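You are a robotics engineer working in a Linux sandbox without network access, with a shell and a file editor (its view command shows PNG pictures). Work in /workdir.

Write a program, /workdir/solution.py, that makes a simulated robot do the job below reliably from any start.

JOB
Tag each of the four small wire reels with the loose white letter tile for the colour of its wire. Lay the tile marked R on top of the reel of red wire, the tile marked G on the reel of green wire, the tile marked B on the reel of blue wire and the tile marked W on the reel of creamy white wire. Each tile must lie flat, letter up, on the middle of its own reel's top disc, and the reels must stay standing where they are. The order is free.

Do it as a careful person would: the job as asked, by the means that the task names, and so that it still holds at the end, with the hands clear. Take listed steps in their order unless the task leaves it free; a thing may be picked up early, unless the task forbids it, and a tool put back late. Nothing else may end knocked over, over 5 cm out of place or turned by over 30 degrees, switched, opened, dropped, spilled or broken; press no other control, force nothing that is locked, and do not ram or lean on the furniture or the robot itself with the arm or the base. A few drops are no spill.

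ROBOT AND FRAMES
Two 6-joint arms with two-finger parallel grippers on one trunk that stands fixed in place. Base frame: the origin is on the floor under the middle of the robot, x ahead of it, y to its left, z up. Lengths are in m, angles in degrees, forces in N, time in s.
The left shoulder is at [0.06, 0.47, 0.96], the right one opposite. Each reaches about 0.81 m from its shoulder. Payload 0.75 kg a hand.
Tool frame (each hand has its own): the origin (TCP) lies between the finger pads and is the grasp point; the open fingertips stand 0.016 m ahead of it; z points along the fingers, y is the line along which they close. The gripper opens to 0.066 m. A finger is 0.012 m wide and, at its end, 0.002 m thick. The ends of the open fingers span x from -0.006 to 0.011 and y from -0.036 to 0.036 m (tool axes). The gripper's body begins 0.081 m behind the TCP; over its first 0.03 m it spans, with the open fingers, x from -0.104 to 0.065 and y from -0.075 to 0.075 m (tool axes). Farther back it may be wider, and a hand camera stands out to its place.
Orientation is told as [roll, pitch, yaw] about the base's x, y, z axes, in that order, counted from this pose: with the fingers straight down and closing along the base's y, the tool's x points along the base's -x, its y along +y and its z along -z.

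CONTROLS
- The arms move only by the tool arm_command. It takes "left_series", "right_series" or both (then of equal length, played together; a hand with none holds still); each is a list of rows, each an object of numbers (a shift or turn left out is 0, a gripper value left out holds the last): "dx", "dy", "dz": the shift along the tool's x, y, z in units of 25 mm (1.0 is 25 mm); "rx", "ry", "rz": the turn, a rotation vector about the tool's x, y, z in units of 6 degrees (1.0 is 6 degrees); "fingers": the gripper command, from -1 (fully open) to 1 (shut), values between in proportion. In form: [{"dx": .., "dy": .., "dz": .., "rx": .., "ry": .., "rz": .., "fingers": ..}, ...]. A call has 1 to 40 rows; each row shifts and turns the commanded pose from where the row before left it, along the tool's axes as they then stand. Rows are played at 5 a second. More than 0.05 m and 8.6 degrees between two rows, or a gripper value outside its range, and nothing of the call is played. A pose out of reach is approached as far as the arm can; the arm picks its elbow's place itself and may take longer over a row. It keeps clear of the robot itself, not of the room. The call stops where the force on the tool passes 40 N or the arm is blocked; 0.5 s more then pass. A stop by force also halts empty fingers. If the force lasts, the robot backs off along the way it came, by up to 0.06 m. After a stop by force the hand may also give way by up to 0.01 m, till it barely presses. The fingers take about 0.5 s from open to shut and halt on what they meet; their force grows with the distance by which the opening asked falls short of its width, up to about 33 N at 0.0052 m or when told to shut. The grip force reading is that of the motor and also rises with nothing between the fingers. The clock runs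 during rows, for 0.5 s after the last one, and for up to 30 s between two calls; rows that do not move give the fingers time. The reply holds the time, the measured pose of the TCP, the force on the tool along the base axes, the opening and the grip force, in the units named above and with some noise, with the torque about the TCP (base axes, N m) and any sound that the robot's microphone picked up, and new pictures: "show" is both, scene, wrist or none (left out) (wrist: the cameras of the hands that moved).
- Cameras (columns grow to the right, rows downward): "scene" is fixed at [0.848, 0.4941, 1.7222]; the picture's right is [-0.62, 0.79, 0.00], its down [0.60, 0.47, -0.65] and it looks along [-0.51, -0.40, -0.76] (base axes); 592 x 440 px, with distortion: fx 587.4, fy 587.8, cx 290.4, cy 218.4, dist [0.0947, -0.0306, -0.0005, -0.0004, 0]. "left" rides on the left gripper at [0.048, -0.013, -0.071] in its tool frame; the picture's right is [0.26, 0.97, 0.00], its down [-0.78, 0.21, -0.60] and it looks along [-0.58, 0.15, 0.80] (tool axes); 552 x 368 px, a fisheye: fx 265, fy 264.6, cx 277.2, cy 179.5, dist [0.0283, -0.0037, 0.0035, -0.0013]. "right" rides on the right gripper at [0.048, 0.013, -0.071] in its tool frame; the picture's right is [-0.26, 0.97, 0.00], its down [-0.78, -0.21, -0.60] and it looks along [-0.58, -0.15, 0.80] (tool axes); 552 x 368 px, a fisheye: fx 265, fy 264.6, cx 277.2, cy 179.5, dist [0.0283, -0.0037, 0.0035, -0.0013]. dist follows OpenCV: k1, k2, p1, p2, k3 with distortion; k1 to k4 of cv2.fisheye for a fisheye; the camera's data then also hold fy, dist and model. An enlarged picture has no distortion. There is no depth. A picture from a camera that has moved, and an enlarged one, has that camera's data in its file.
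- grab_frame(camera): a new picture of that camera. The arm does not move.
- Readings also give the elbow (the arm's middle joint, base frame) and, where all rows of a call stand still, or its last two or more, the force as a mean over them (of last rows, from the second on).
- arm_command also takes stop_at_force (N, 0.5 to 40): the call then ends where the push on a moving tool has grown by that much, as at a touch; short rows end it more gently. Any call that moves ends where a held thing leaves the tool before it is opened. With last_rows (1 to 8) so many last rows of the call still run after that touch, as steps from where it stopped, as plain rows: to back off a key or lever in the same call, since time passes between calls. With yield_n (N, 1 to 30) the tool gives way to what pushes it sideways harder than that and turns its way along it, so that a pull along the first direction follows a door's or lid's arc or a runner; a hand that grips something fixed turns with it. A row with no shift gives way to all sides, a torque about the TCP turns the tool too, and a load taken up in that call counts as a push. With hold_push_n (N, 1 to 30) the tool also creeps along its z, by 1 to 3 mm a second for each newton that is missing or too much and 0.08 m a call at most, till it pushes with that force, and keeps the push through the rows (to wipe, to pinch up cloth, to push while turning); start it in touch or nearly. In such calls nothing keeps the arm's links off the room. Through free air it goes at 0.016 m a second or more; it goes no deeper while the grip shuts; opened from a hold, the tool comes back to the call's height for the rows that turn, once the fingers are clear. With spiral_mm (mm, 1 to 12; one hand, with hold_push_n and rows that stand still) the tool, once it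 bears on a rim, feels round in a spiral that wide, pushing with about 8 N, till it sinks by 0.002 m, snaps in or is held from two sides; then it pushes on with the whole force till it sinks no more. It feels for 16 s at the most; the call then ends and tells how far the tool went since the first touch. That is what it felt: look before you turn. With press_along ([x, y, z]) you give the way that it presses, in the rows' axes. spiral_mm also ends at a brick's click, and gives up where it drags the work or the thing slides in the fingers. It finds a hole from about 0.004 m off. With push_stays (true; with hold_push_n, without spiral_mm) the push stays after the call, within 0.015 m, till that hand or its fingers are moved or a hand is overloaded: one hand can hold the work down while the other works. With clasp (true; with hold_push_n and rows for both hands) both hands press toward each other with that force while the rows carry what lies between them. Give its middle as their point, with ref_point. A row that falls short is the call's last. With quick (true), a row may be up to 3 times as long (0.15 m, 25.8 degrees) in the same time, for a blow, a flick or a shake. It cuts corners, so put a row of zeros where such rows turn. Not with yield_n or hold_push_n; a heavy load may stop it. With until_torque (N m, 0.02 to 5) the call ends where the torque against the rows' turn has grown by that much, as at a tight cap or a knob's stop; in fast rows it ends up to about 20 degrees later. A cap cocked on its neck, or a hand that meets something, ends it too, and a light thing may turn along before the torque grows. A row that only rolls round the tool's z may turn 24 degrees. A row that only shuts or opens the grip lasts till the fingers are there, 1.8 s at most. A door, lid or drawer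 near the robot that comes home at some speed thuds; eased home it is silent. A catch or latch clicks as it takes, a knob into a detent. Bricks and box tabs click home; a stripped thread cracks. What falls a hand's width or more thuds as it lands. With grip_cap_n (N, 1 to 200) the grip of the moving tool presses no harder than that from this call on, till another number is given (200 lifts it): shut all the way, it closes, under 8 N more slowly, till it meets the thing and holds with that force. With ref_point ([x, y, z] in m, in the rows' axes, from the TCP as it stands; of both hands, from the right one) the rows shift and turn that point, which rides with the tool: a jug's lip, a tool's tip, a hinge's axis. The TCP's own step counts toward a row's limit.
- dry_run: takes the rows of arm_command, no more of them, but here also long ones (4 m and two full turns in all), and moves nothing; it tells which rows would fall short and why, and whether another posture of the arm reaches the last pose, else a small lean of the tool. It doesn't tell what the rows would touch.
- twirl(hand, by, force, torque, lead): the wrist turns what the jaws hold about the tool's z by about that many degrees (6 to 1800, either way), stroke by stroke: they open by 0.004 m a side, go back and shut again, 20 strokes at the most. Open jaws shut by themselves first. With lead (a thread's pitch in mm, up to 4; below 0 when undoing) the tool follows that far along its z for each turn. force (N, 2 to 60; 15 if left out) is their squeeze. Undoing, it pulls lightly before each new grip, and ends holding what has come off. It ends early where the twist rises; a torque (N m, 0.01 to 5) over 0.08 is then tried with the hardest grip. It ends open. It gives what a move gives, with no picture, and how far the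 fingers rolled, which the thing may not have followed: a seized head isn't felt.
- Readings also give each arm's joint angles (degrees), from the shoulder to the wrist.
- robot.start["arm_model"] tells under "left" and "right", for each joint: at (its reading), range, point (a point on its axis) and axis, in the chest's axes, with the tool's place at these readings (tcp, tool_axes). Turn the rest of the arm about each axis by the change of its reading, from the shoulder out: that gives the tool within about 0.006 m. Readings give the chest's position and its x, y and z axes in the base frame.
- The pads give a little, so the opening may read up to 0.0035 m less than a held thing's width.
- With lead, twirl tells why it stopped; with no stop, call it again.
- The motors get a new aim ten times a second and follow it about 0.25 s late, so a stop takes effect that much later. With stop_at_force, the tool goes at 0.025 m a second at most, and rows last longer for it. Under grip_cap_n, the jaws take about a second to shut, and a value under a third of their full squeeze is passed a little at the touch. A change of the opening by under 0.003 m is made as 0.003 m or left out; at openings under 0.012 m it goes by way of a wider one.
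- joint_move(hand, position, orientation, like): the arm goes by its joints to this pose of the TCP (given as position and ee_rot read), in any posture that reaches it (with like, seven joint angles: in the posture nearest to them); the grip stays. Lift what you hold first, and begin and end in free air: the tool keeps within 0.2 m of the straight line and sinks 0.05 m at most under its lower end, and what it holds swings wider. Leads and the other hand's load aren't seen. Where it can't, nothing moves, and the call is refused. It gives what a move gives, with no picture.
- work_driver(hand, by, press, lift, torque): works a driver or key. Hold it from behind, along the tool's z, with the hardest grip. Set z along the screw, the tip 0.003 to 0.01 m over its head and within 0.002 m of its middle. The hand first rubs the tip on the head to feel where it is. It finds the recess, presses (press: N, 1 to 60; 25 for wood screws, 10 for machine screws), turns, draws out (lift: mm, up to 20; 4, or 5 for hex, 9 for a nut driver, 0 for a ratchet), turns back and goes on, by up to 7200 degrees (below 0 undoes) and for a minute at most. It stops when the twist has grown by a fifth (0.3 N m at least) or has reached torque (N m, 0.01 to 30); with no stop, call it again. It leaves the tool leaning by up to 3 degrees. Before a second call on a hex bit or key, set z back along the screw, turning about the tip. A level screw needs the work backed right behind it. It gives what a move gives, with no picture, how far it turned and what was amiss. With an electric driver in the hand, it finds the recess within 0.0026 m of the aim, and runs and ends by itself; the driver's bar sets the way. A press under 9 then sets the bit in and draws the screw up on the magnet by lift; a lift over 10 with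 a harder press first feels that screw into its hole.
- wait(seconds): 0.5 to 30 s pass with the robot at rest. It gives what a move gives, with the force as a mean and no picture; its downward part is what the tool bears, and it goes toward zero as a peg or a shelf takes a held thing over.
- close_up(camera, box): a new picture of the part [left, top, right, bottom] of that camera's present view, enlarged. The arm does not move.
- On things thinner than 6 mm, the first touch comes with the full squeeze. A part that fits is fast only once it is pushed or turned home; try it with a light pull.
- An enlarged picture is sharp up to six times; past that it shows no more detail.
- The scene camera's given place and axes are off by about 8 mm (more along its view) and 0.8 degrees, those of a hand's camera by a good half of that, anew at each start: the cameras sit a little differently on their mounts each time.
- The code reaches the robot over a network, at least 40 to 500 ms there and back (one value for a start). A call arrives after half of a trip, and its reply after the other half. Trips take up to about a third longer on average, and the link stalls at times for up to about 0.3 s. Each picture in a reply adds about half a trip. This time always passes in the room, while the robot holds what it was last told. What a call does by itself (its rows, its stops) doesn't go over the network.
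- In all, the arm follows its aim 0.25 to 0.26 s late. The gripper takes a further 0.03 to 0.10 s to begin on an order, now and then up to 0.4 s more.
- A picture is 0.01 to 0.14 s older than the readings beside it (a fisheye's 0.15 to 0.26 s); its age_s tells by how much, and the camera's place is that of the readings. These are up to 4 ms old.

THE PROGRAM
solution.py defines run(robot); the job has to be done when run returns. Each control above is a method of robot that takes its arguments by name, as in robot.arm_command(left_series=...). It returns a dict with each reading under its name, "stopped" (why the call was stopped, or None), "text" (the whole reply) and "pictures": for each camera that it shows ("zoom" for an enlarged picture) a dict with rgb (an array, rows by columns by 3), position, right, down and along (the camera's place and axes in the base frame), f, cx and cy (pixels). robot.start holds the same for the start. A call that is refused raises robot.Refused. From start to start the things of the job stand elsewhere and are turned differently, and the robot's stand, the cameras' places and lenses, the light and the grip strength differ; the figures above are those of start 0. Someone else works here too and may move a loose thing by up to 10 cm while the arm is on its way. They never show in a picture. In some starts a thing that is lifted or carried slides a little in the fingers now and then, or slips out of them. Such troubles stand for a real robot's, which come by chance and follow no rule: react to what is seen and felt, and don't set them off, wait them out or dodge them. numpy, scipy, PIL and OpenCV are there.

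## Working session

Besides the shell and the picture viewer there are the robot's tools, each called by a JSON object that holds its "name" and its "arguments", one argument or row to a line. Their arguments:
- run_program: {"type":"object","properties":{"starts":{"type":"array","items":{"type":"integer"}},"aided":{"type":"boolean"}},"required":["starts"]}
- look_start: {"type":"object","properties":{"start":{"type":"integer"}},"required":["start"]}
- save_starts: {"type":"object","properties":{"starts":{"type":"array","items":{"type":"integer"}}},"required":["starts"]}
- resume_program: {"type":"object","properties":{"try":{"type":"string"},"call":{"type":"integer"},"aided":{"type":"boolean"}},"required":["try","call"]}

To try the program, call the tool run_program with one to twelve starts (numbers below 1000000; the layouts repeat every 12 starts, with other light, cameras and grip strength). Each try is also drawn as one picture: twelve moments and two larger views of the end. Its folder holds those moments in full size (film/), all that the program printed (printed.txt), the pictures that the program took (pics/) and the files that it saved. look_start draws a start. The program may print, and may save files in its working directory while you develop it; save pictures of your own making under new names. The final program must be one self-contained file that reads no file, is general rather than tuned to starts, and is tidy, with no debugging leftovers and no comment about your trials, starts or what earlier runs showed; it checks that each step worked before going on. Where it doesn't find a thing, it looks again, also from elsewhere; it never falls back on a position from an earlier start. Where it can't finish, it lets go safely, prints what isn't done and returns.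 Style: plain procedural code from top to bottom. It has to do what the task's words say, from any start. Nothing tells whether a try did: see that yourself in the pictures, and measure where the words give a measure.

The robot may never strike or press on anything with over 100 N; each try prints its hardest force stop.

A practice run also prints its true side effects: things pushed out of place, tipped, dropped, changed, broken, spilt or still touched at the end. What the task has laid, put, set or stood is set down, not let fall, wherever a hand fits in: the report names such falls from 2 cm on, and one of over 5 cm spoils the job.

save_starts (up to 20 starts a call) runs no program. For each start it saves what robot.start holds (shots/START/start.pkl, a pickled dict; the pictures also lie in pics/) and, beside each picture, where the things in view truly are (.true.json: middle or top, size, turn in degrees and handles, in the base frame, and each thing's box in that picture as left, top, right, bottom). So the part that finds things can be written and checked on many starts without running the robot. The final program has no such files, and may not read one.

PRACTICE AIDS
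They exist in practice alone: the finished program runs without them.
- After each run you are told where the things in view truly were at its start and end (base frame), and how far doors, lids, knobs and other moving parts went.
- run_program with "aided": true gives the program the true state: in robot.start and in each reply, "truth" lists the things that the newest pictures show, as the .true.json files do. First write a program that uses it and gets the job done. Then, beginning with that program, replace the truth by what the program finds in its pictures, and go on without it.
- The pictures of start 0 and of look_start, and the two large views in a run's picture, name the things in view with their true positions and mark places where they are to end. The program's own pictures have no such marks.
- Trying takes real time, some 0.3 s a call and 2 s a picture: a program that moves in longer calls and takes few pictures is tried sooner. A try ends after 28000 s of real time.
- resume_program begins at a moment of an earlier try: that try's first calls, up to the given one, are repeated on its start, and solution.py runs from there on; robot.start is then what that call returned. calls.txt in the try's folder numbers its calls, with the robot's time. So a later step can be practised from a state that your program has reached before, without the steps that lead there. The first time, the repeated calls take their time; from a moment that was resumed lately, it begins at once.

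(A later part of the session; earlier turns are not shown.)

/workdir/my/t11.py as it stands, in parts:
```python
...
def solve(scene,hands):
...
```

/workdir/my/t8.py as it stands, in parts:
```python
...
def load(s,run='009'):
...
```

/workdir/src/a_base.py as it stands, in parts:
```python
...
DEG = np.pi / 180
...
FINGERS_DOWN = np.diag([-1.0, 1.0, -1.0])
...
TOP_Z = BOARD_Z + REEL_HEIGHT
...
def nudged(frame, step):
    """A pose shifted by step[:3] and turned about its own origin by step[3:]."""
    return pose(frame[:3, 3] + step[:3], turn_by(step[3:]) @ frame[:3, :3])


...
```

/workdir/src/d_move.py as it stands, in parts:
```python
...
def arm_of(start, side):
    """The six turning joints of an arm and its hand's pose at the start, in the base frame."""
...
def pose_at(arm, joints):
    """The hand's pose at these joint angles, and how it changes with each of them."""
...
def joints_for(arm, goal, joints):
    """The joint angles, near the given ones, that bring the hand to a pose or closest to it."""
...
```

```bash
cd /workdir; ls runs; grep -v " track " runs/011_start0/log.txt | cut -c1-210 | head -220
```

```text
002_start0
003_start0
004_start0
004_start3
004_start8
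006_start0
006_start10
006_start4
006_start9
007_start5
008_start0
008_start5
009_start10
009_start11
009_start2
009_start4
010_start0
011_start0
#11 mount left [-0.6, -3.0, 8.8, -0.2, 0.1, 0.1]
#11 look left rW:1.00/54 [2.9, 0.8, 0.0, 0.6, -2.2, 0.0]
#11 look left rW:0.97/51 rG:0.97/41 rB:1.00/16 tG:1.00/36 tW:1.00/35 tB:1.00/26 [2.9, 0.3, -0.4, 0.1, -1.4, 0.1]
#11 look left rB:1.00/54 rW:1.00/39 tW:1.00/35 [-0.5, -2.9, -0.2, -0.3, -1.7, -0.6]
#11 look left rW:0.98/54 rB:0.99/53 rR:0.96/52 rG:1.00/34 tG:1.00/35 tW:1.00/36 tB:1.00/35 tR:1.00/31 [-1.3, -3.7, 0.0, -0.1, -1.8, -0.5]
#20 mount right [2.3, 0.1, -6.1, -0.1, 0.0, 0.2]
#20 look right rG:0.99/53 rR:0.98/16 tR:1.00/36 tG:1.00/36 [1.9, -11.9, 6.3, -0.7, 5.0, -1.1]
#20 look right rR:0.96/41 rG:0.97/36 tR:1.00/35 [-2.0, -8.0, 3.9, 0.5, 4.9, -1.6]
#20 look right rR:0.98/53 tR:1.00/36 [-2.3, -3.0, 4.0, -0.3, 4.7, -1.9]
#20 look right rR:0.97/40 rG:0.98/19 [-2.1, -0.9, 2.9, 1.6, 4.3, -1.8]
#20 MAP tG(0.379,0.014,0) tW(0.392,0.189,-136) tB(0.379,0.070,0) tR(0.384,-0.116,0) rW(0.378,0.286) rG(0.396,-0.043) rB(0.413,0.125) rR(0.385,-0.200) edge 0.336 box -0.278
#22 look left rG:0.95/38 rB:0.75/24 tR:1.00/28 tB:1.00/35 tW:1.00/32 tG:1.00/21 [-2.4, -1.6, -0.4, -1.1, -1.6, -1.2]
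#22 plan B left 2.361 (2.361 -0.07664 18 0.044 None)
#26 down 0.04 [0.3, -0.7, 40.5, 0.1, -0.2, -0.0]
#28 down 0.022 [-0.0, 0.0, 21.3, 0.3, 0.0, -0.1]
#30 down 0.011 [0.7, -0.3, 11.9, -0.1, -0.2, 0.3]
#32 down 0.004 [0.1, -0.2, 3.5, -0.4, 0.5, -0.1]
#34 touch [0.4, -0.7, -0.1, 0.1, 0.1, -0.1] [-8.5, 14.1, 9.0]
#35 shut 0.0317 [-0.0, -4.0, 0.0, 0.0, 0.0, 0.0]
#43 over [0.9, 0.6, 8.5, -0.1, 0.1, -0.3]
#46 set [-0.1, -0.2, 5.6, -0.2, -0.1, 0.5] [-0.0124, -0.0002, 0.0047]
#48 set [-0.0, -1.3, 2.7, -0.3, 0.1, -0.0] [-0.0124, -0.0002, 0.0047]
#49 set down [1.3, 0.2, 1.4, -0.0, -0.3, 0.1] [-0.2, -0.3, 6.3]
#50 set down [0.6, -0.8, 1.1, -0.1, 0.0, -0.4] [-8.3, 7.5, 8.2]
#51 set down [0.9, -0.8, 1.1, -0.3, -0.0, 0.2] [1.1, -0.1, 9.1]
#52 set down [1.5, -0.8, 0.9, -0.1, -0.6, 0.1] [3.2, -1.3, 9.3]
#52 placed True 0.0317
#58 look left rW:0.98/54 rB:0.89/43 rG:0.97/30 tW:1.00/36 tB^:1.00/35 [-0.9, -1.9, -0.6, -0.2, -1.5, -0.6]
#58 MAP tG(0.379,0.015,-0) tW(0.393,0.189,-136) tR(0.385,-0.117,0) tB(0.415,0.123,0^) rW(0.378,0.285) rG(0.396,-0.042) rB(0.412,0.124) rR(0.385,-0.200) edge 0.336 box -0.278
#61 look right rR:0.97/31 rG:1.00/26 tG:1.00/30 tR:1.00/29 [7.5, -13.5, -1.0, -1.0, 2.8, -3.8]
#61 plan R right 3.635 (4.026 0.12 18 0.044 None)
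#65 down 0.04 [2.2, 0.7, 38.8, -0.1, -0.1, -0.3]
#67 down 0.022 [0.8, -1.3, 22.2, -0.7, -0.5, -0.1]
#69 down 0.011 [-0.2, 0.7, 10.1, 0.2, -0.4, -0.0]
#71 down 0.004 [-0.4, -0.0, 4.2, -0.2, -0.1, -0.0]
#73 touch [-0.0, 0.7, -0.7, -0.1, 0.3, 0.1] [-7.4, -8.8, 9.5]
#74 shut 0.0317 [0.0, 0.0, 0.0, 0.0, 0.0, 0.0]
#81 over [0.1, 0.1, 8.8, 0.1, -0.0, -0.1]
#84 set [-1.6, -1.3, 3.1, -0.1, 0.5, 0.3] [-0.0173, 0.0001, 0.0061]
#86 set [1.9, -0.2, 2.5, -0.1, 0.1, -0.3] [-0.0173, 0.0001, 0.0061]
#88 set [1.0, -0.8, 1.3, -0.3, 0.0, 0.1] [-0.0174, 0.0001, 0.0061]
#89 set down [0.8, 0.4, 1.2, 0.1, -0.2, -0.0] [3.8, 3.8, 8.1]
#90 set down [1.0, 1.2, 1.1, 0.3, -0.4, 0.1] [3.6, 4.8, 8.6]
#91 set down [-0.3, 0.4, 0.9, -0.1, 0.1, 0.2] [-1.2, -4.0, 8.6]
#91 placed True 0.0317
#96 look right rG:0.99/45 rR:0.89/43 tR^:1.00/35 [7.6, -10.0, -3.8, -0.3, 3.2, -3.3]
#96 MAP tG(0.379,0.015,0) tW(0.393,0.189,-136) tB(0.415,0.123,0^) tR(0.385,-0.200,2^) rW(0.378,0.285) rG(0.397,-0.040) rB(0.412,0.124) rR(0.384,-0.201) edge 0.336 box -0.278
#99 look left rW:0.98/42 rB:1.00/32 tW:1.00/35 tG:1.00/18 [-2.1, -1.3, 0.2, -0.7, -1.3, -1.1]
#99 plan W left 6.746 (6.72 -0 16 0 [-17.0, 17.0, 0.0, 0.0, 0.0, 0.0])
#104 down 0.04 [-1.3, 0.6, 39.9, 0.8, 0.3, 0.1]
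#106 down 0.022 [0.6, -1.5, 21.4, -0.3, -0.2, -0.2]
#108 down 0.011 [-0.3, -0.9, 11.3, -0.3, -0.2, -0.2]
#110 down 0.004 [-0.7, 1.2, 3.8, 0.0, 0.2, -0.2]
#112 touch [-0.3, 0.7, 0.1, -0.3, -0.1, -0.0] [-7.3, 7.8, 9.8]
#114 slid [1.7, -1.8, 0.2, -0.6, -0.6, 0.1] [11.2, -9.2, -3.8]
#122 look left rW:0.98/38 rB:0.98/29 tW:1.00/35 [-2.1, -2.0, 0.0, -0.5, -1.2, -1.0]
#122 MAP tG(0.380,0.013,0) tW(0.379,0.201,-137) tB(0.415,0.123,0^) tR(0.385,-0.200,2^) rW(0.378,0.286) rG(0.397,-0.040) rB(0.412,0.124) rR(0.384,-0.201) edge 0.336 box -0.278
#124 look left rW:0.97/29 rB:0.83/19 tW:1.00/35 tB^:1.00/32 [0.7, -2.4, -1.3, 0.4, -1.9, -0.5]
#124 plan W left 4.572 (4.758 43 6 0.04 None)
#128 down 0.04 [-0.0, 1.1, 38.8, 0.1, 0.1, -0.1]
#130 down 0.022 [-0.7, 1.5, 21.4, 0.1, 0.4, 0.2]
#132 down 0.011 [-1.0, -0.1, 9.9, 0.2, 0.3, -0.1]
#134 down 0.004 [1.1, -0.9, 5.2, -0.0, -0.2, -0.2]
#136 touch [1.3, -1.2, -0.4, -0.1, -0.3, -0.3] [1.3, -1.8, 11.7]
#137 shut 0.0364 [-4.0, 0.0, 0.0, 0.0, 0.0, 0.0]
#137 placed False 0.0364
#144 look left rW:0.97/34 rB:0.84/19 tB^:1.00/32 tW:1.00/35 [0.8, -2.5, -1.4, 0.4, -1.9, -0.5]
#144 MAP tG(0.380,0.013,0) tW(0.379,0.201,-137) tB(0.415,0.123,0^) tR(0.385,-0.200,2^) rW(0.378,0.285) rG(0.397,-0.040) rB(0.412,0.124) rR(0.384,-0.201) edge 0.336 box -0.278
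#146 look left rW:0.97/31 rB:0.84/20 tW:1.00/35 tB^:1.00/33 [0.7, -2.3, -1.3, 0.3, -1.8, -0.5]
#146 plan W left 3.529 (3.502 42.87 6 0.04 None)
#150 down 0.04 [-0.4, -0.5, 40.6, 0.3, -0.2, -0.3]
#152 down 0.022 [-0.4, -0.5, 21.9, -0.2, 0.1, 0.1]
#154 down 0.011 [-1.0, 1.7, 9.3, 0.4, 0.4, -0.4]
#156 down 0.004 [0.4, -0.4, 4.0, 0.0, -0.1, 0.1]
#158 touch [0.5, -0.5, -0.5, 0.0, -0.1, -0.1] [-6.1, 4.6, 10.3]
#159 shut 0.0392 [-4.0, 0.0, 0.0, 0.0, 0.0, 0.0]
#159 placed False 0.0392
#166 look left rW:0.97/34 rB:0.84/18 tW:1.00/35 tB^:1.00/32 [0.7, -2.7, -1.3, 0.4, -1.9, -0.5]
#166 MAP tG(0.380,0.013,0) tW(0.379,0.202,-137) tB(0.415,0.123,0^) tR(0.385,-0.200,2^) rW(0.378,0.285) rG(0.397,-0.040) rB(0.412,0.124) rR(0.384,-0.201) edge 0.336 box -0.278
#168 look left rW:0.97/30 rB:0.84/19 tW:1.00/35 tB^:1.00/33 [0.8, -2.4, -1.5, 0.4, -1.9, -0.6]
#168 plan W left 3.756 (3.688 42.91 6 0.04 None)
#172 down 0.04 [-0.4, 0.4, 39.8, -0.2, -0.0, -0.2]
#174 down 0.022 [0.7, 0.5, 22.3, 0.3, 0.4, 0.4]
#176 down 0.011 [-0.4, -1.1, 11.4, -0.2, -0.1, -0.0]
#178 down 0.004 [-1.6, 0.6, 3.6, 0.1, 0.3, -0.2]
#180 touch [0.2, 0.2, -0.6, 0.3, 0.1, -0.2] [-13.4, 13.1, 12.2]
#181 shut 0.0385 [-4.0, 0.0, 0.0, 0.0, 0.0, 0.0]
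#181 placed False 0.0385
#189 look left rW:0.97/34 rB:0.84/19 tW:1.00/35 tB^:1.00/32 [0.7, -2.6, -1.3, 0.4, -1.8, -0.5]
#189 MAP tG(0.380,0.013,0) tW(0.379,0.202,-137) tB(0.415,0.123,0^) tR(0.385,-0.200,2^) rW(0.378,0.285) rG(0.397,-0.040) rB(0.412,0.124) rR(0.384,-0.201) edge 0.336 box -0.278
#191 look left rW:0.97/30 rB:0.84/20 tW:1.00/35 tB^:1.00/33 [0.8, -2.5, -1.1, 0.4, -1.8, -0.5]
#191 plan W left 4.234 (4.187 42.65 6 0.04 None)
#195 down 0.04 [-0.7, 0.5, 38.4, 0.0, -0.0, -0.0]
#197 down 0.022 [-0.1, 0.6, 21.2, 0.2, -0.1, 0.0]
#199 down 0.011 [-0.1, -0.3, 11.2, 0.0, 0.1, 0.0]
#201 down 0.004 [0.6, -1.5, 5.0, -0.2, 0.1, -0.1]
#203 touch [0.6, -1.7, -0.5, -0.2, 0.0, -0.1] [-1.7, -0.8, 10.9]
#204 shut 0.0367 [-4.0, 0.0, 0.0, 0.0, 0.0, 0.0]
#204 placed False 0.0367
#211 look left rW:0.97/33 rB:0.84/19 tW:1.00/35 tB^:1.00/32 [0.8, -2.5, -1.4, 0.3, -1.9, -0.6]
#211 MAP tG(0.380,0.013,0) tW(0.379,0.202,-137) tB(0.415,0.123,0^) tR(0.385,-0.200,2^) rW(0.378,0.285) rG(0.397,-0.040) rB(0.412,0.124) rR(0.384,-0.201) edge 0.336 box -0.278
#213 look left rW:0.97/31 rB:0.84/20 tB^:1.00/33 tW:1.00/35 [0.9, -2.7, -1.4, 0.4, -1.9, -0.5]
#213 plan W left 4.325 (4.257 42.59 6 0.04 None)
#217 down 0.04 [-1.0, 1.0, 39.9, 0.1, -0.2, -0.4]
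#219 down 0.022 [1.8, -0.8, 22.3, 0.0, -0.2, 0.0]
#221 down 0.011 [-0.6, 0.5, 10.3, 0.2, 0.2, 0.1]
#223 down 0.004 [-1.1, 0.4, 4.7, 0.1, 0.2, -0.2]
#225 touch [-1.6, 0.7, -0.6, 0.2, 0.5, -0.5] [-12.2, 10.1, 14.2]
#226 shut 0.0317 [-4.0, 0.0, 0.0, 0.0, 0.0, 0.0]
#235 over [-0.1, -0.7, 9.3, -0.0, 0.2, -0.2]
#238 set [-0.0, 1.1, 6.2, -0.1, 0.3, -0.1] [0.0065, -0.0001, -0.0011]
#240 set [1.7, -1.0, 2.1, -0.4, -0.2, -0.0] [0.0064, -0.0001, -0.001]
#242 set [-1.3, 1.7, 1.5, 0.4, 0.4, 0.2] [0.0064, -0.0001, -0.001]
#244 set [0.1, -0.6, 1.4, -0.1, -0.0, -0.1] [0.0064, -0.0001, -0.001]
#245 set down [0.4, -1.0, 1.0, -0.4, -0.1, -0.1] [0.8, -0.7, 7.8]
#246 set down [1.3, 0.2, 0.9, 0.0, -0.4, -0.1] [0.0, 1.2, 7.8]
#246 placed True 0.0317
#252 look left rW:0.87/42 tW^:1.00/35 [3.3, -6.1, -1.3, 0.2, -1.9, -0.7]
#252 MAP tG(0.380,0.013,0) tB(0.415,0.123,0^) tR(0.385,-0.200,2^) tW(0.379,0.285,-153^) rW(0.378,0.285) rG(0.397,-0.040) rB(0.412,0.124) rR(0.384,-0.201) edge 0.336 box -0.278
#255 look right rG:0.92/38 rB:0.92/36 rR:0.82/44 tG:1.00/35 [10.6, -12.1, -2.6, -1.2, 3.1, -3.8]
#255 plan G right 7.009 (6.94 30 8 0 [-9.2, 22.2, 0.0, 0.0, 0.0, 0.0])
#265 look right rG:0.99/39 rR:0.79/23 tG:1.00/35 [4.2, -6.8, 2.1, -0.8, 4.6, -1.7]
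#265 MAP tG(0.380,0.016,0) tB(0.415,0.123,0^) tR(0.385,-0.200,2^) tW(0.379,0.285,-153^) rW(0.378,0.285) rG(0.397,-0.041) rB(0.412,0.126) rR(0.384,-0.201) edge 0.336 box -0.278
#268 look left rB:0.90/36 rG:0.89/16 tG:1.00/35 [-0.5, 2.0, -0.3, -0.4, -1.7, -0.2]
#268 plan G left 6.707 (6.95 -30 8 0 [-9.2, 22.2, 0.0, 0.0, 0.0, 0.0])
#273 down 0.04 [2.1, -0.1, 41.3, 0.6, 0.1, -0.2]
#275 down 0.022 [-0.3, -0.1, 20.9, -0.2, 0.2, -0.2]
#277 down 0.011 [-0.9, -1.0, 11.0, -0.1, -0.1, -0.0]
#279 down 0.004 [-1.1, -0.6, 4.4, -0.1, 0.0, -0.0]
#281 touch [0.6, 0.6, -0.4, -0.1, -0.4, -0.0] [-8.7, 13.0, 7.2]
#283 slid [-0.8, -0.9, -0.6, -0.3, -0.1, 0.0] [9.6, -16.9, -5.9]
#291 look left rB:0.96/28 tG:1.00/35 [-0.9, 2.0, -0.7, -0.1, -1.8, -0.4]
#291 MAP tG(0.371,0.034,-1) tB(0.415,0.123,0^) tR(0.385,-0.200,2^) tW(0.379,0.285,-153^) rW(0.378,0.285) rG(0.397,-0.041) rB(0.412,0.126) rR(0.384,-0.201) edge 0.336 box -0.278
#294 look right rG:0.86/21 tG:1.00/35 [6.3, -9.6, -1.9, -1.5, 3.4, -2.7]
#294 plan G right 1.744 (1.732 -0.5645 18 0.044 None)
#298 down 0.04 [1.1, 1.3, 42.3, 0.7, 0.5, 0.3]
#300 down 0.022 [1.5, -1.0, 21.5, -0.0, -0.3, -0.2]
#302 down 0.011 [-0.4, -0.2, 10.9, -0.2, 0.1, -0.2]
#304 down 0.004 [1.0, -0.0, 4.0, -0.1, -0.3, 0.3]
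#306 touch [0.2, 0.7, -0.4, 0.1, 0.0, 0.2] [-7.3, -17.9, 8.0]
#307 shut 0.0317 [0.0, 0.0, 0.0, 0.0, 0.0, 0.0]
#314 over [0.6, 0.3, 8.2, 0.4, 0.3, 0.1]
#317 set [6.8, -5.4, 1.7, -0.3, 1.2, -0.5] [-0.0042, 0.0002, 0.0049]
#319 set [0.9, -1.4, 0.8, -0.2, -0.2, -0.2] [-0.0045, 0.0001, 0.0052]
#321 set [-1.2, -0.8, 0.8, -0.2, -0.1, -0.0] [-0.0045, 0.0001, 0.0051]
#322 set down [-0.8, 2.1, 1.0, 0.4, -0.1, 0.0] [-6.7, -14.7, 3.7]
#322 placed True 0.0317
#327 look right rB:0.84/41 rG:0.88/42 rR:0.81/40 tB^:1.00/36 tR^:1.00/36 tG^:1.00/35 [11.5, -12.5, -2.7, -1.2, 3.4, -3.9]
#327 MAP tB(0.415,0.123,0^) tR(0.385,-0.200,2^) tW(0.379,0.285,-153^) tG(0.397,-0.038,-1^) rW(0.378,0.285) rG(0.397,-0.041) rB(0.412,0.125) rR(0.384,-0.201) edge 0.336 box -0.278
#330 look left rB:1.00/34 rW:0.88/42 tW^:1.00/35 [3.7, -2.6, -1.3, 0.3, -1.6, -0.9]
#333 look right rR:1.00/35 rG:0.88/43 rB:1.00/16 tG^:1.00/35 [2.6, -3.3, 3.3, -0.7, 5.0, -1.4]
#336 look left rW:0.86/44 rB:0.87/42 rG:0.92/50 tB^:1.00/35 tG^:1.00/36 tW^:1.00/36 [1.1, 1.7, -0.8, 0.0, -1.5, -0.2]
#339 look right rR:0.91/46 rG:0.97/34 tR^:1.00/35 [2.5, -3.1, 0.3, 0.8, 4.5, -2.0]
#339 MAP tB(0.415,0.123,0^) tR(0.385,-0.200,2^) tW(0.376,0.292,-153^) tG(0.397,-0.039,-1^) rW(0.375,0.291) rG(0.397,-0.041) rB(0.412,0.125) rR(0.384,-0.201) edge 0.336 box -0.278
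```

```bash
cd /workdir; ls runs/011_start0 | head -20; ls runs/011_start0/pics | tail -50 | tr '\n' ' '; grep " track " runs/011_start0/log.txt | tail -32; cat my/lib.py; cat my/show.py; sed -n 305,325p runs/011_start0/calls.txt | cut -c1-200
```

```text
calls.txt
film
film.png
log.txt
pics
printed.txt
solution.py
state011.pkl
state020.pkl
state022.pkl
state026.pkl
state028.pkl
state030.pkl
state032.pkl
state034.pkl
state044.pkl
state046.pkl
state048.pkl
state058.pkl
state061.pkl
294_right.json 294_right.png 300_right.json 300_right.png 305_right.json 305_right.png 309_left.json 309_left.png 314_left.json 314_left.png 316_left.json 316_left.png 318_left.json 318_left.png 320_left.json 320_left.png 322_left.json 322_left.png 333_left.json 333_left.png 336_right.json 336_right.png 341_right.json 341_right.png 343_right.json 343_right.png 345_right.json 345_right.png 347_right.json 347_right.png 349_right.json 349_right.png 358_right.json 358_right.png 360_right.json 360_right.png 362_right.json 362_right.png 365_right.json 365_right.png 371_right.json 371_right.png 374_left.json 374_left.png 378_right.json 378_right.png 381_left.json 381_left.png 384_right.json 384_right.png #178 track tile W 1 36 [-0.3, -0.1, -0.0, 0.1, 0.1, -0.1]
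#180 track tile W 1 36 [0.2, 0.3, -0.0, -0.0, -0.1, 0.0]
#195 track tile W 1 36 [0.0, 0.1, -0.0, 0.0, -0.0, -0.0]
#197 track tile W 1 36 [-0.2, 0.1, -0.1, -0.0, 0.1, -0.1]
#199 track tile W 1 36 [-0.0, -0.3, 0.1, -0.1, 0.1, -0.0]
#201 track tile W 1 36 [0.0, 0.0, 0.0, 0.0, 0.1, -0.1]
#203 track tile W 1 36 [-0.1, 0.0, 0.0, 0.1, 0.0, -0.0]
#217 track tile W 1 36 [-0.3, 0.4, 0.2, 0.0, -0.1, -0.1]
#219 track tile W 1 36 [-0.1, -0.1, 0.2, -0.0, 0.1, -0.1]
#221 track tile W 1 36 [0.2, -0.0, 0.1, 0.0, 0.1, 0.0]
#223 track tile W 1 36 [-0.1, 0.0, -0.3, 0.1, 0.1, -0.0]
#225 track tile W 1 36 [-0.2, -0.1, 0.4, -0.0, -0.0, -0.1]
#236 track reel W 0.9429 29.04 [-0.4, 1.5, 0.5, 0.1, 0.1, 0.1]
#238 track reel W 0.9403 28.25 [0.1, -0.0, -0.2, -0.1, 0.1, -0.0]
#240 track reel W 0.942 29.77 [-0.2, -0.1, 0.1, -0.0, 0.0, 0.0]
#242 track reel W 0.9559 29.1 [0.2, 0.1, 0.1, 0.0, -0.0, -0.0]
#244 track reel W 0.971 30.32 [0.1, -0.2, -0.2, -0.1, -0.0, -0.0]
#260 track tile G 0.4355 9 [3.0, -3.7, -6.3, -1.9, -0.6, 0.5]
#273 track tile G 1 21 [0.9, -0.2, -0.6, 0.3, 0.2, -0.1]
#275 track tile G 1 18 [-0.5, -0.1, 0.2, 0.1, 0.2, 0.0]
#277 track tile G 1 18 [0.5, -0.2, -0.2, -0.0, -0.2, 0.1]
#279 track tile G 1 18 [-0.1, 0.4, 0.2, -0.2, -0.0, -0.0]
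#281 track tile G 0.975 18 [-0.7, -0.1, -0.0, -0.1, 0.0, -0.4]
#298 track tile G 1 36 [-0.4, 1.1, 0.4, 0.7, 0.5, 0.2]
#300 track tile G 1 36 [0.5, -0.5, 0.1, -0.1, -0.3, -0.1]
#302 track tile G 0.9792 34 [0.1, 0.1, 0.0, -0.3, 0.0, -0.1]
#304 track tile G 1 36 [0.5, -0.0, 0.1, 0.2, 0.0, -0.1]
#306 track tile G 1 36 [-0.1, 0.1, 0.1, -0.1, 0.0, -0.1]
#315 track reel G 1 37.24 [-0.2, 0.0, -0.4, 0.4, 0.1, -0.1]
#317 track reel G 0.9878 36.15 [4.9, -3.7, -0.6, -0.2, -1.1, -0.4]
#319 track reel G 0.9625 36.07 [0.6, -0.4, -0.1, -0.2, -0.2, -0.0]
#321 track reel G 0.95 36.07 [0.1, -0.1, -0.1, 0.0, -0.0, -0.0]
import pickle,glob,time,sys,json
for f in sorted(glob.glob('/workdir/src/[a-y]_*.py')): exec(compile(open(f).read(),f,'exec'))
np.set_printoptions(precision=4,suppress=True,linewidth=200)
def draw(view,things,g=0.7):
    im=(255*(view['rgb'][:,:,::-1]/255)**g).astype('u1').copy()
    im[view['hidden']>0]=im[view['hidden']>0]*[1,0.7,1]
    reels=[t for t in things if t['kind']=='reel']
    for t in things:
        l,px,ac=outline(view,t,reels)
        if not len(px): continue
        m,c=find_edges(view,t['kind'],px,ac,2)
        for p,mm,cc in zip(px,m,c): cv2.circle(im,tuple(np.round(p*16).astype(int)),12,(0,255,0) if cc and abs(mm)<1 else (0,0,255),-1,16,4)
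        cv2.putText(im,'%s %.2f'%(t.get('name',''),t.get('match',0)),tuple(px.mean(0).astype(int)),0,0.4,(0,255,255),1)
    return im
def mont(ims,n,out='/workdir/my/v.png'):
    H=max(i.shape[0] for i in ims); W=max(i.shape[1] for i in ims)
    ims=[cv2.copyMakeBorder(i,0,H-i.shape[0],0,W-i.shape[1],0) for i in ims]
    while len(ims)%n: ims.append(np.zeros_like(ims[0]))
    cv2.imwrite(out,np.vstack([np.hstack(ims[i:i+n]) for i in range(0,len(ims),n)]))
def read_hand(r,h):
    R=Rotation.from_euler('xyz',r[h+'_ee_rot'],degrees=True).as_matrix()@FINGERS_DOWN
    return pose(np.array(r[h+'_position'])+R[:,2]*TIP_AHEAD,R)
def truth_things(s):
    out=[]
    for c in ['scene','left','right']:
        for t in json.load(open(f'/workdir/shots/{s}/pics/000_{c}.true.json'))['things']:
            if t['centre'][2]<0.75 and ('tile' in t['name'] or 'reel' in t['name']) and not any(o['centre']==t['centre'] for o in out): out.append(t)
    out.sort(key=lambda t:t['centre'][1])
    T=[dict(kind='tile',pose=flat_pose(*t['centre'][:2],BOARD_Z,(t['yaw']+90)*DEG)) for t in out if 'tile' in t['name']]
    Q=[dict(kind='reel',pose=flat_pose(*t['centre'][:2],BOARD_Z)) for t in out if 'reel' in t['name']]
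    for L in (T,Q):
        for t,n in zip(L,'RGBW'): t['name']=n
    return T+Q
import cv2,numpy as np,sys
# show.py out ncols gamma files...
out=sys.argv[1]; n=int(sys.argv[2]); g=float(sys.argv[3]); ims=[]
for f in sys.argv[4:]:
    im=cv2.imread(f); im=(255*(im/255.)**g).astype(np.uint8); cv2.putText(im,f.split('/')[-1][:-4],(5,15),0,0.5,(0,255,255),1); ims.append(im)
H=max(i.shape[0] for i in ims); W=max(i.shape[1] for i in ims)
ims=[cv2.copyMakeBorder(i,0,H-i.shape[0],0,W-i.shape[1],0) for i in ims]
while len(ims)%n: ims.append(np.zeros_like(ims[0]))
cv2.imwrite(out,np.vstack([np.hstack(ims[i:i+n]) for i in range(0,len(ims),n)]))
305 545.7 s arm_command
306 546.6 s arm_command
307 549.8 s arm_command
308 551.1 s arm_command
309 552.6 s arm_command
310 553.9 s arm_command
311 555.2 s arm_command
312 556.5 s arm_command
313 557.9 s arm_command
314 559.2 s arm_command
315 560.1 s arm_command
316 561.5 s arm_command
317 562.4 s arm_command
318 563.8 s arm_command
319 564.7 s arm_command
320 565.7 s arm_command
321 566.6 s arm_command
322 567.7 s arm_command
323 569.2 s arm_command
324 570.3 s arm_command
325 571.4 s arm_command
```

```bash
cd /workdir; python3 my/show.py my/v.png 2 0.6 runs/011_start0/pics/{358,360,362,365}_right.png; cat runs/011_start0/pics/358_right.json;  cat runs/011_start0/pics/360_right.json
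```

```text
{"position": [0.3066, -0.0232, 0.8387], "right": [0.1976, 0.9728, 0.1209], "down": [0.5117, -0.2076, 0.8338], "along": [0.8361, -0.1029, -0.5387], "f": 265.0, "cx": 277.2, "cy": 179.5, "fy": 264.6, "dist": [0.0283, -0.0037, 0.0035, -0.0013], "model": "fisheye", "age_s": 0.233}{"position": [0.2983, -0.024, 0.8182], "right": [0.1785, 0.9731, 0.1455], "down": [0.3494, -0.2009, 0.9152], "along": [0.9198, -0.1126, -0.3759], "f": 265.0, "cx": 277.2, "cy": 179.5, "fy": 264.6, "dist": [0.0283, -0.0037, 0.0035, -0.0013], "model": "fisheye", "age_s": 0.222}
```

View /workdir/my/v.png

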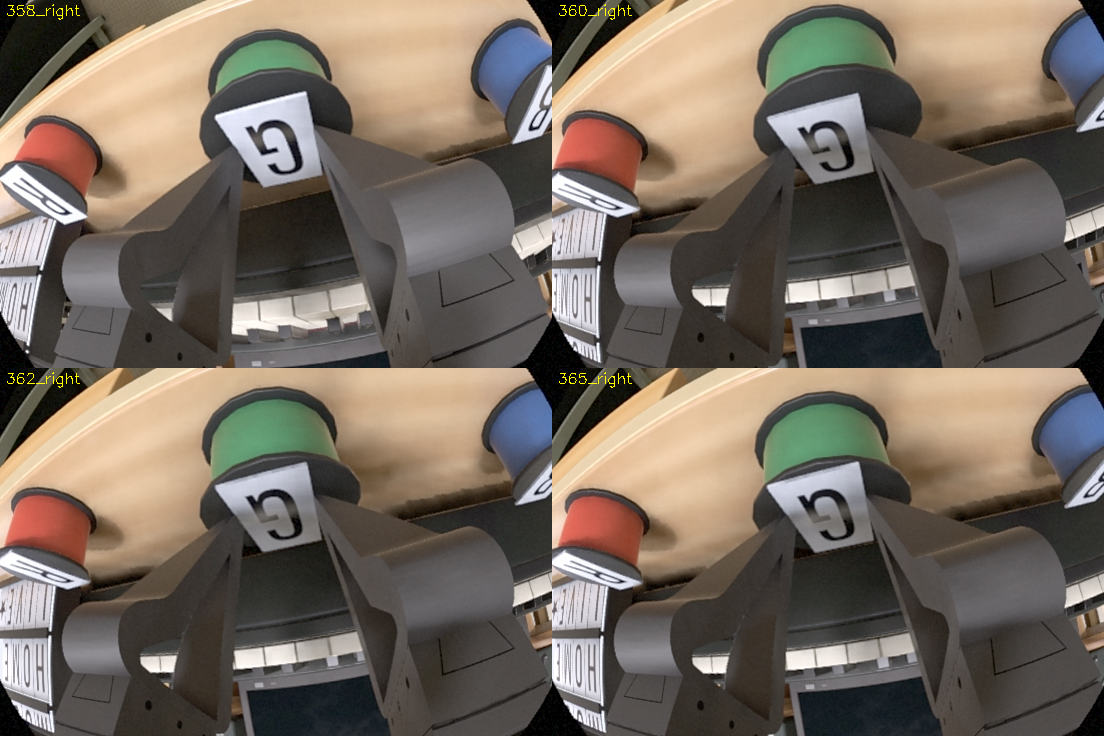

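```bash
cd /workdir; cat > my/t12.py <<'E'
import sys; sys.path.insert(0,'/workdir/my')
from lib import *
d=sys.argv[1]
for f in sorted(glob.glob(d+'/state*.pkl')):
    s=pickle.load(open(f,'rb'))
    if s['held'] is not None:
        H=nudged(s['read'],s['drift']); T=H@s['held']
        print(f[-7:-4],s['side'],'hand lean %.1f'%(-np.arcsin(H[2,0])/DEG),'tile z axis',T[:3,2].round(3),'held',(s['held'][:3,3]*1e3).round(1), 'rel', Rotation.from_matrix(s['held'][:3,:3]@FINGERS_DOWN).as_rotvec(degrees=True).round(1),'tipz %.1f'%((H[2,3]-TOP_Z)*1e3),'tilez %.1f'%((T[2,3]-TOP_Z)*1e3))
E
python3 my/t12.py runs/011_start0; python3 my/show.py my/v.png 2 0.6 runs/011_start0/pics/349_right.png runs/011_start0/pics/358_right.png
```

```text
044 left hand lean 18.0 tile z axis [-0. -0.  1.] held [-11.2   0.    5.8] rel [-0. 18.  0.] tipz 11.0 tilez 8.9
046 left hand lean 17.5 tile z axis [-0.001  0.002  1.   ] held [-12.6  -0.1   5. ] rel [-0.  17.5  0.1] tipz 6.2 tilez 5.2
048 left hand lean 17.6 tile z axis [-0.     0.005  1.   ] held [-12.4  -0.2   4.7] rel [ 0.1 17.6  0.1] tipz 3.4 tilez 2.6
082 right hand lean 18.0 tile z axis [-0.    -0.002  1.   ] held [-17.3   0.    8. ] rel [-0. 18.  0.] tipz 11.1 tilez 8.8
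084 right hand lean 17.1 tile z axis [0.002 0.003 1.   ] held [-17.7  -0.    6.8] rel [ 0.2 17.2 -0. ] tipz 3.4 tilez 2.1
086 right hand lean 17.5 tile z axis [0.002 0.001 1.   ] held [-17.3   0.1   6.1] rel [ 0.1 17.6  0.1] tipz 3.1 tilez 2.4
088 right hand lean 17.8 tile z axis [-0.001  0.003  1.   ] held [-17.3   0.1   6.1] rel [ 0.1 17.8  0.1] tipz 1.8 tilez 1.4
236 left hand lean 5.8 tile z axis [0.003 0.    1.   ] held [ 7.  -0.  -0.2] rel [  -9.4   -0.  -179.8] tipz 9.9 tilez 9.4
238 left hand lean 5.7 tile z axis [ 0.003 -0.003  1.   ] held [ 6.5 -0.1 -1. ] rel [  9.    0.2 179.7] tipz 6.0 tilez 6.3
240 left hand lean 5.9 tile z axis [-0.006  0.008  1.   ] held [ 6.5 -0.1 -1.1] rel [  9.2  -0.  179.6] tipz 1.6 tilez 2.0
242 left hand lean 5.7 tile z axis [ 0.006 -0.005  1.   ] held [ 6.4 -0.1 -1. ] rel [  9.2   0.2 179.6] tipz 1.1 tilez 1.4
244 left hand lean 5.8 tile z axis [-0.     0.001  1.   ] held [ 6.4 -0.1 -1. ] rel [  9.2   0.3 179.6] tipz 1.3 tilez 1.7
315 right hand lean 17.7 tile z axis [ 0.006 -0.007  1.   ] held [-5.7  0.   3.6] rel [ 0. 18. -0.] tipz 10.2 tilez 8.5
317 right hand lean 28.1 tile z axis [-0.002  0.004  1.   ] held [-4.4  0.2  4.3] rel [ 0.  28.   0.1] tipz 4.6 tilez 2.9
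319 right hand lean 30.5 tile z axis [-0.001  0.     1.   ] held [-4.2  0.2  4.9] rel [-0.  30.4  0.1] tipz 3.0 tilez 0.9
321 right hand lean 30.3 tile z axis [0.006 0.005 1.   ] held [-4.5  0.1  5.2] rel [ 0.  30.6  0.2] tipz 3.0 tilez 0.8
```

View /workdir/my/v.png

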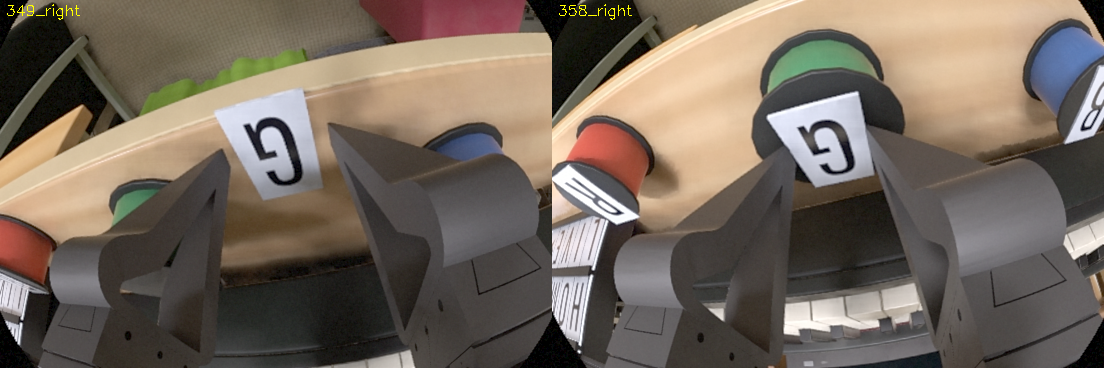

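```bash
cd /workdir; cat > my/t13.py <<'E'
import sys; sys.path.insert(0,'/workdir/my')
from lib import *
d=sys.argv[1]; s0=int(d.split('start')[-1].strip('/'))
start=pickle.load(open(f'/workdir/shots/{s0}/start.pkl','rb'))
S=[(int(f[-7:-4]),pickle.load(open(f,'rb'))) for f in sorted(glob.glob(d+'/state*.pkl'))]
sc=np.array([1e3]*3+[1/DEG]*3)
for side in ('left','right'):
    arm=arm_of(start,side); L=[(n,s) for n,s in S if s['side']==side]
    q=arm['angles']; D=[]
    for (n,a),(m,b) in zip(L,L[1:]):
        for _ in range(5): q=joints_for(arm,a['read'],q)
        if np.allclose(a['drift'],b['drift']): continue
        D.append((n,q.copy(),pose_at(arm,q)[1],b['drift'],a['read']))
    for name,Pj,Pc in [('cart',0,1),('mix',1,1),('mix2',1,.3),('joint',1,.01)]:
        Pq=np.eye(6)*(Pj*1*DEG)**2; Px=np.diag([.002]*3+[.3*DEG]*3)**2*Pc**2
        dq=np.zeros(6); c=np.zeros(6); E=[]; last=None
        for n,q,J,dr,rd in D:
            e=dr-J@dq-c
            if last is not None and np.abs(q-last).max()>12*DEG: E.append(np.r_[n,e*sc])
            last=q
            k=np.linalg.solve(J@Pq@J.T+Px,e); dq+=Pq@J.T@k; c+=Px@k
        E=np.array(E); print(side,name,len(E),'rms',np.sqrt((E[:,1:]**2).mean(0)).round(2),'max',abs(E[:,1:]).max(0).round(1))
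    if side=='right' or 1:
        for n,q,J,dr,rd in D[::3]: print(n,(q/DEG).round(0),(dr*sc).round(1),(np.linalg.solve(J,dr)/DEG).round(2))
E
python3 my/t13.py runs/011_start0
```

```text
left cart 8 rms [2.71 3.59 0.74 0.56 0.33 0.55] max [4.6 8.1 1.3 1.  0.7 1.1]
left mix 8 rms [2.02 4.43 1.15 0.29 0.2  0.29] max [4.6 9.7 2.1 0.5 0.3 0.5]
left mix2 8 rms [2.11 4.59 1.48 0.26 0.21 0.24] max [5.2 9.8 2.7 0.5 0.3 0.5]
left joint 8 rms [2.14 4.63 1.54 0.27 0.22 0.23] max [5.4 9.8 2.9 0.5 0.4 0.5]
11 [54. 27. 81.  0. 73. 39.] [-0.1  1.7  0.  -0.1 -1.8 -0. ] [ 0.54 -1.11  1.83 -1.49 -1.88  0.94]
28 [ 59.  42.  89. -21.  44.  74.] [-2.6 -2.5 -0.4 -0.6 -1.6 -1.2] [ 0.82 -0.51  1.57 -2.32 -2.11  1.81]
34 [ 59.  44.  89. -23.  41.  76.] [-2.6 -2.7 -0.2 -0.8 -1.1 -1.2] [ 0.6  -0.47  1.37 -1.68 -1.99  1.14]
48 [ 51.  35.  95. -19.  41.  65.] [-2.1 -1.4  0.2 -0.7 -2.  -1.3] [ 0.74 -0.93  2.29 -2.71 -2.94  2.03]
104 [ 46.  29. 109. -20.  34.  62.] [-1.7 -1.6  0.1 -0.3 -1.1 -1. ] [ 0.54 -0.4   1.05 -1.66 -1.46  1.14]
110 [ 45.  34. 109. -23.  29.  65.] [-2.5 -2.1 -0.3 -0.7 -1.2 -1.2] [ 0.58 -0.46  1.48 -2.3  -2.18  1.81]
124 [ 45.  28. 103.  -6.  50.  93.] [ 0.7 -2.4 -1.3  0.4 -1.9 -0.5] [ 1.01 -0.07  0.57 -2.24 -1.41  2.12]
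132 [ 41.  35. 104.  -7.  42.  90.] [ 0.5 -2.  -1.1  0.4 -1.7 -0.7] [ 0.88 -0.08  0.59 -2.26 -1.39  2.04]
144 [ 45.  27. 104.  -6.  50.  92.] [ 0.8 -2.5 -1.4  0.4 -1.9 -0.5] [ 1.   -0.04  0.54 -2.21 -1.41  2.03]
152 [ 41.  33. 104.  -6.  43.  89.] [ 0.6 -2.2 -1.2  0.3 -1.8 -0.7] [ 0.92 -0.11  0.65 -2.26 -1.53  1.99]
158 [ 41.  36. 104.  -7.  40.  91.] [ 0.5 -2.5 -0.9  0.3 -1.6 -0.9] [ 0.88 -0.02  0.44 -2.19 -1.23  1.82]
172 [ 41.  31. 104.  -6.  46.  88.] [ 0.8 -2.4 -1.1  0.5 -1.9 -0.6] [ 1.02 -0.11  0.62 -2.43 -1.51  2.27]
178 [ 41.  36. 104.  -7.  41.  90.] [ 0.4 -2.6 -0.9  0.5 -1.6 -0.8] [ 0.98 -0.01  0.41 -2.34 -1.17  2.1 ]
191 [ 45.  27. 104.  -6.  50.  92.] [ 0.8 -2.5 -1.1  0.4 -1.8 -0.5] [ 0.98 -0.05  0.47 -2.15 -1.29  1.96]
199 [ 41.  35. 104.  -7.  42.  90.] [ 0.7 -2.6 -1.   0.3 -1.7 -0.6] [ 0.92 -0.05  0.52 -2.24 -1.38  2.08]
211 [ 44.  27. 104.  -6.  50.  91.] [ 0.8 -2.5 -1.4  0.3 -1.9 -0.6] [ 0.99 -0.06  0.58 -2.19 -1.49  1.94]
219 [ 41.  33. 104.  -7.  44.  89.] [ 0.6 -2.4 -1.   0.3 -1.8 -0.8] [ 0.93 -0.12  0.64 -2.26 -1.5   1.95]
225 [ 41.  36. 104.  -7.  41.  89.] [ 0.6 -2.4 -0.8  0.4 -1.6 -0.8] [ 0.91 -0.05  0.46 -2.26 -1.25  1.96]
240 [ 31.  23. 117.  -6.  37.  64.] [ 0.1 -1.1 -0.3  0.3 -1.4 -0.7] [ 0.72 -0.3   0.79 -1.89 -1.41  1.59]
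252 [ 35.  12. 118.  -6.  47.  67.] [ 3.3 -6.1 -1.3  0.2 -1.9 -0.7] [ 1.29  0.32 -0.01 -1.94 -1.61  1.97]
275 [57. 49. 72. -3. 53. 29.] [-0.1  1.7 -0.7  0.1 -1.2 -0.3] [ 0.35 -0.55  1.36 -1.43 -1.35  0.88]
281 [57. 52. 71. -4. 51. 30.] [-0.5  1.8 -0.6 -0.2 -1.4 -0.5] [ 0.37 -0.84  2.04 -1.51 -2.12  0.82]
right cart 9 rms [5.15 5.87 3.24 1.03 1.11 1.37] max [ 8.9 12.8  6.   2.6  1.6  2.5]
right mix 9 rms [1.12 1.45 2.47 0.41 0.3  0.32] max [2.1 3.2 6.4 0.9 0.5 0.6]
right mix2 9 rms [1.89 2.1  2.77 0.81 0.46 0.51] max [3.8 4.9 7.5 1.8 1.  0.9]
right joint 9 rms [2.09 2.28 2.85 0.9  0.51 0.55] max [4.1 5.3 7.7 2.  1.1 0.9]
20 [ 35.   4. 114.   1.  62.  20.] [-1.2 -0.7  2.9  1.6  4.3 -1.7] [-2.38  1.17 -2.11  4.32  3.58 -2.68]
67 [ 58.  35. 104. -32.  33.  80.] [  8.7 -12.3  -1.9  -1.4   2.3  -4. ] [-2.04  0.66 -1.77  4.65  3.2  -2.78]
73 [ 58.  38. 103. -32.  30.  81.] [  9.3 -12.4  -2.   -1.4   2.   -3.9] [-2.02  0.62 -1.62  4.48  2.98 -2.74]
86 [ 50.  24. 119. -33.  26.  75.] [  7.9 -12.6  -2.1  -1.1   2.4  -4. ] [-2.36  0.67 -1.71  5.84  2.87 -4.21]
255 [ 71.  46.  74. -40.  53.  90.] [ 10.6 -12.1  -2.6  -1.2   3.1  -3.8] [-2.1   0.73 -2.31  4.7   3.   -2.79]
298 [ 66.  54.  60. -22.  57.  75.] [ 5.9 -8.5 -1.6 -0.9  4.  -2.5] [-1.94  0.93 -2.71  4.8   3.52 -2.85]
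304 [ 67.  58.  60. -24.  54.  78.] [ 7.1 -8.9 -1.4 -1.1  3.7 -2.7] [-1.94  0.97 -2.88  4.8   3.69 -3.06]
317 [ 64.  42.  87. -43.  43.  92.] [ 11.8 -12.5  -2.3  -1.    2.7  -3.3] [-2.28  0.58 -1.96  5.07  2.24 -4.  ]
327 [ 70.  32.  92. -40.  49.  93.] [ 11.5 -12.5  -2.7  -1.2   3.4  -3.9] [-2.55  0.57 -2.03  5.35  2.57 -3.5 ]
```

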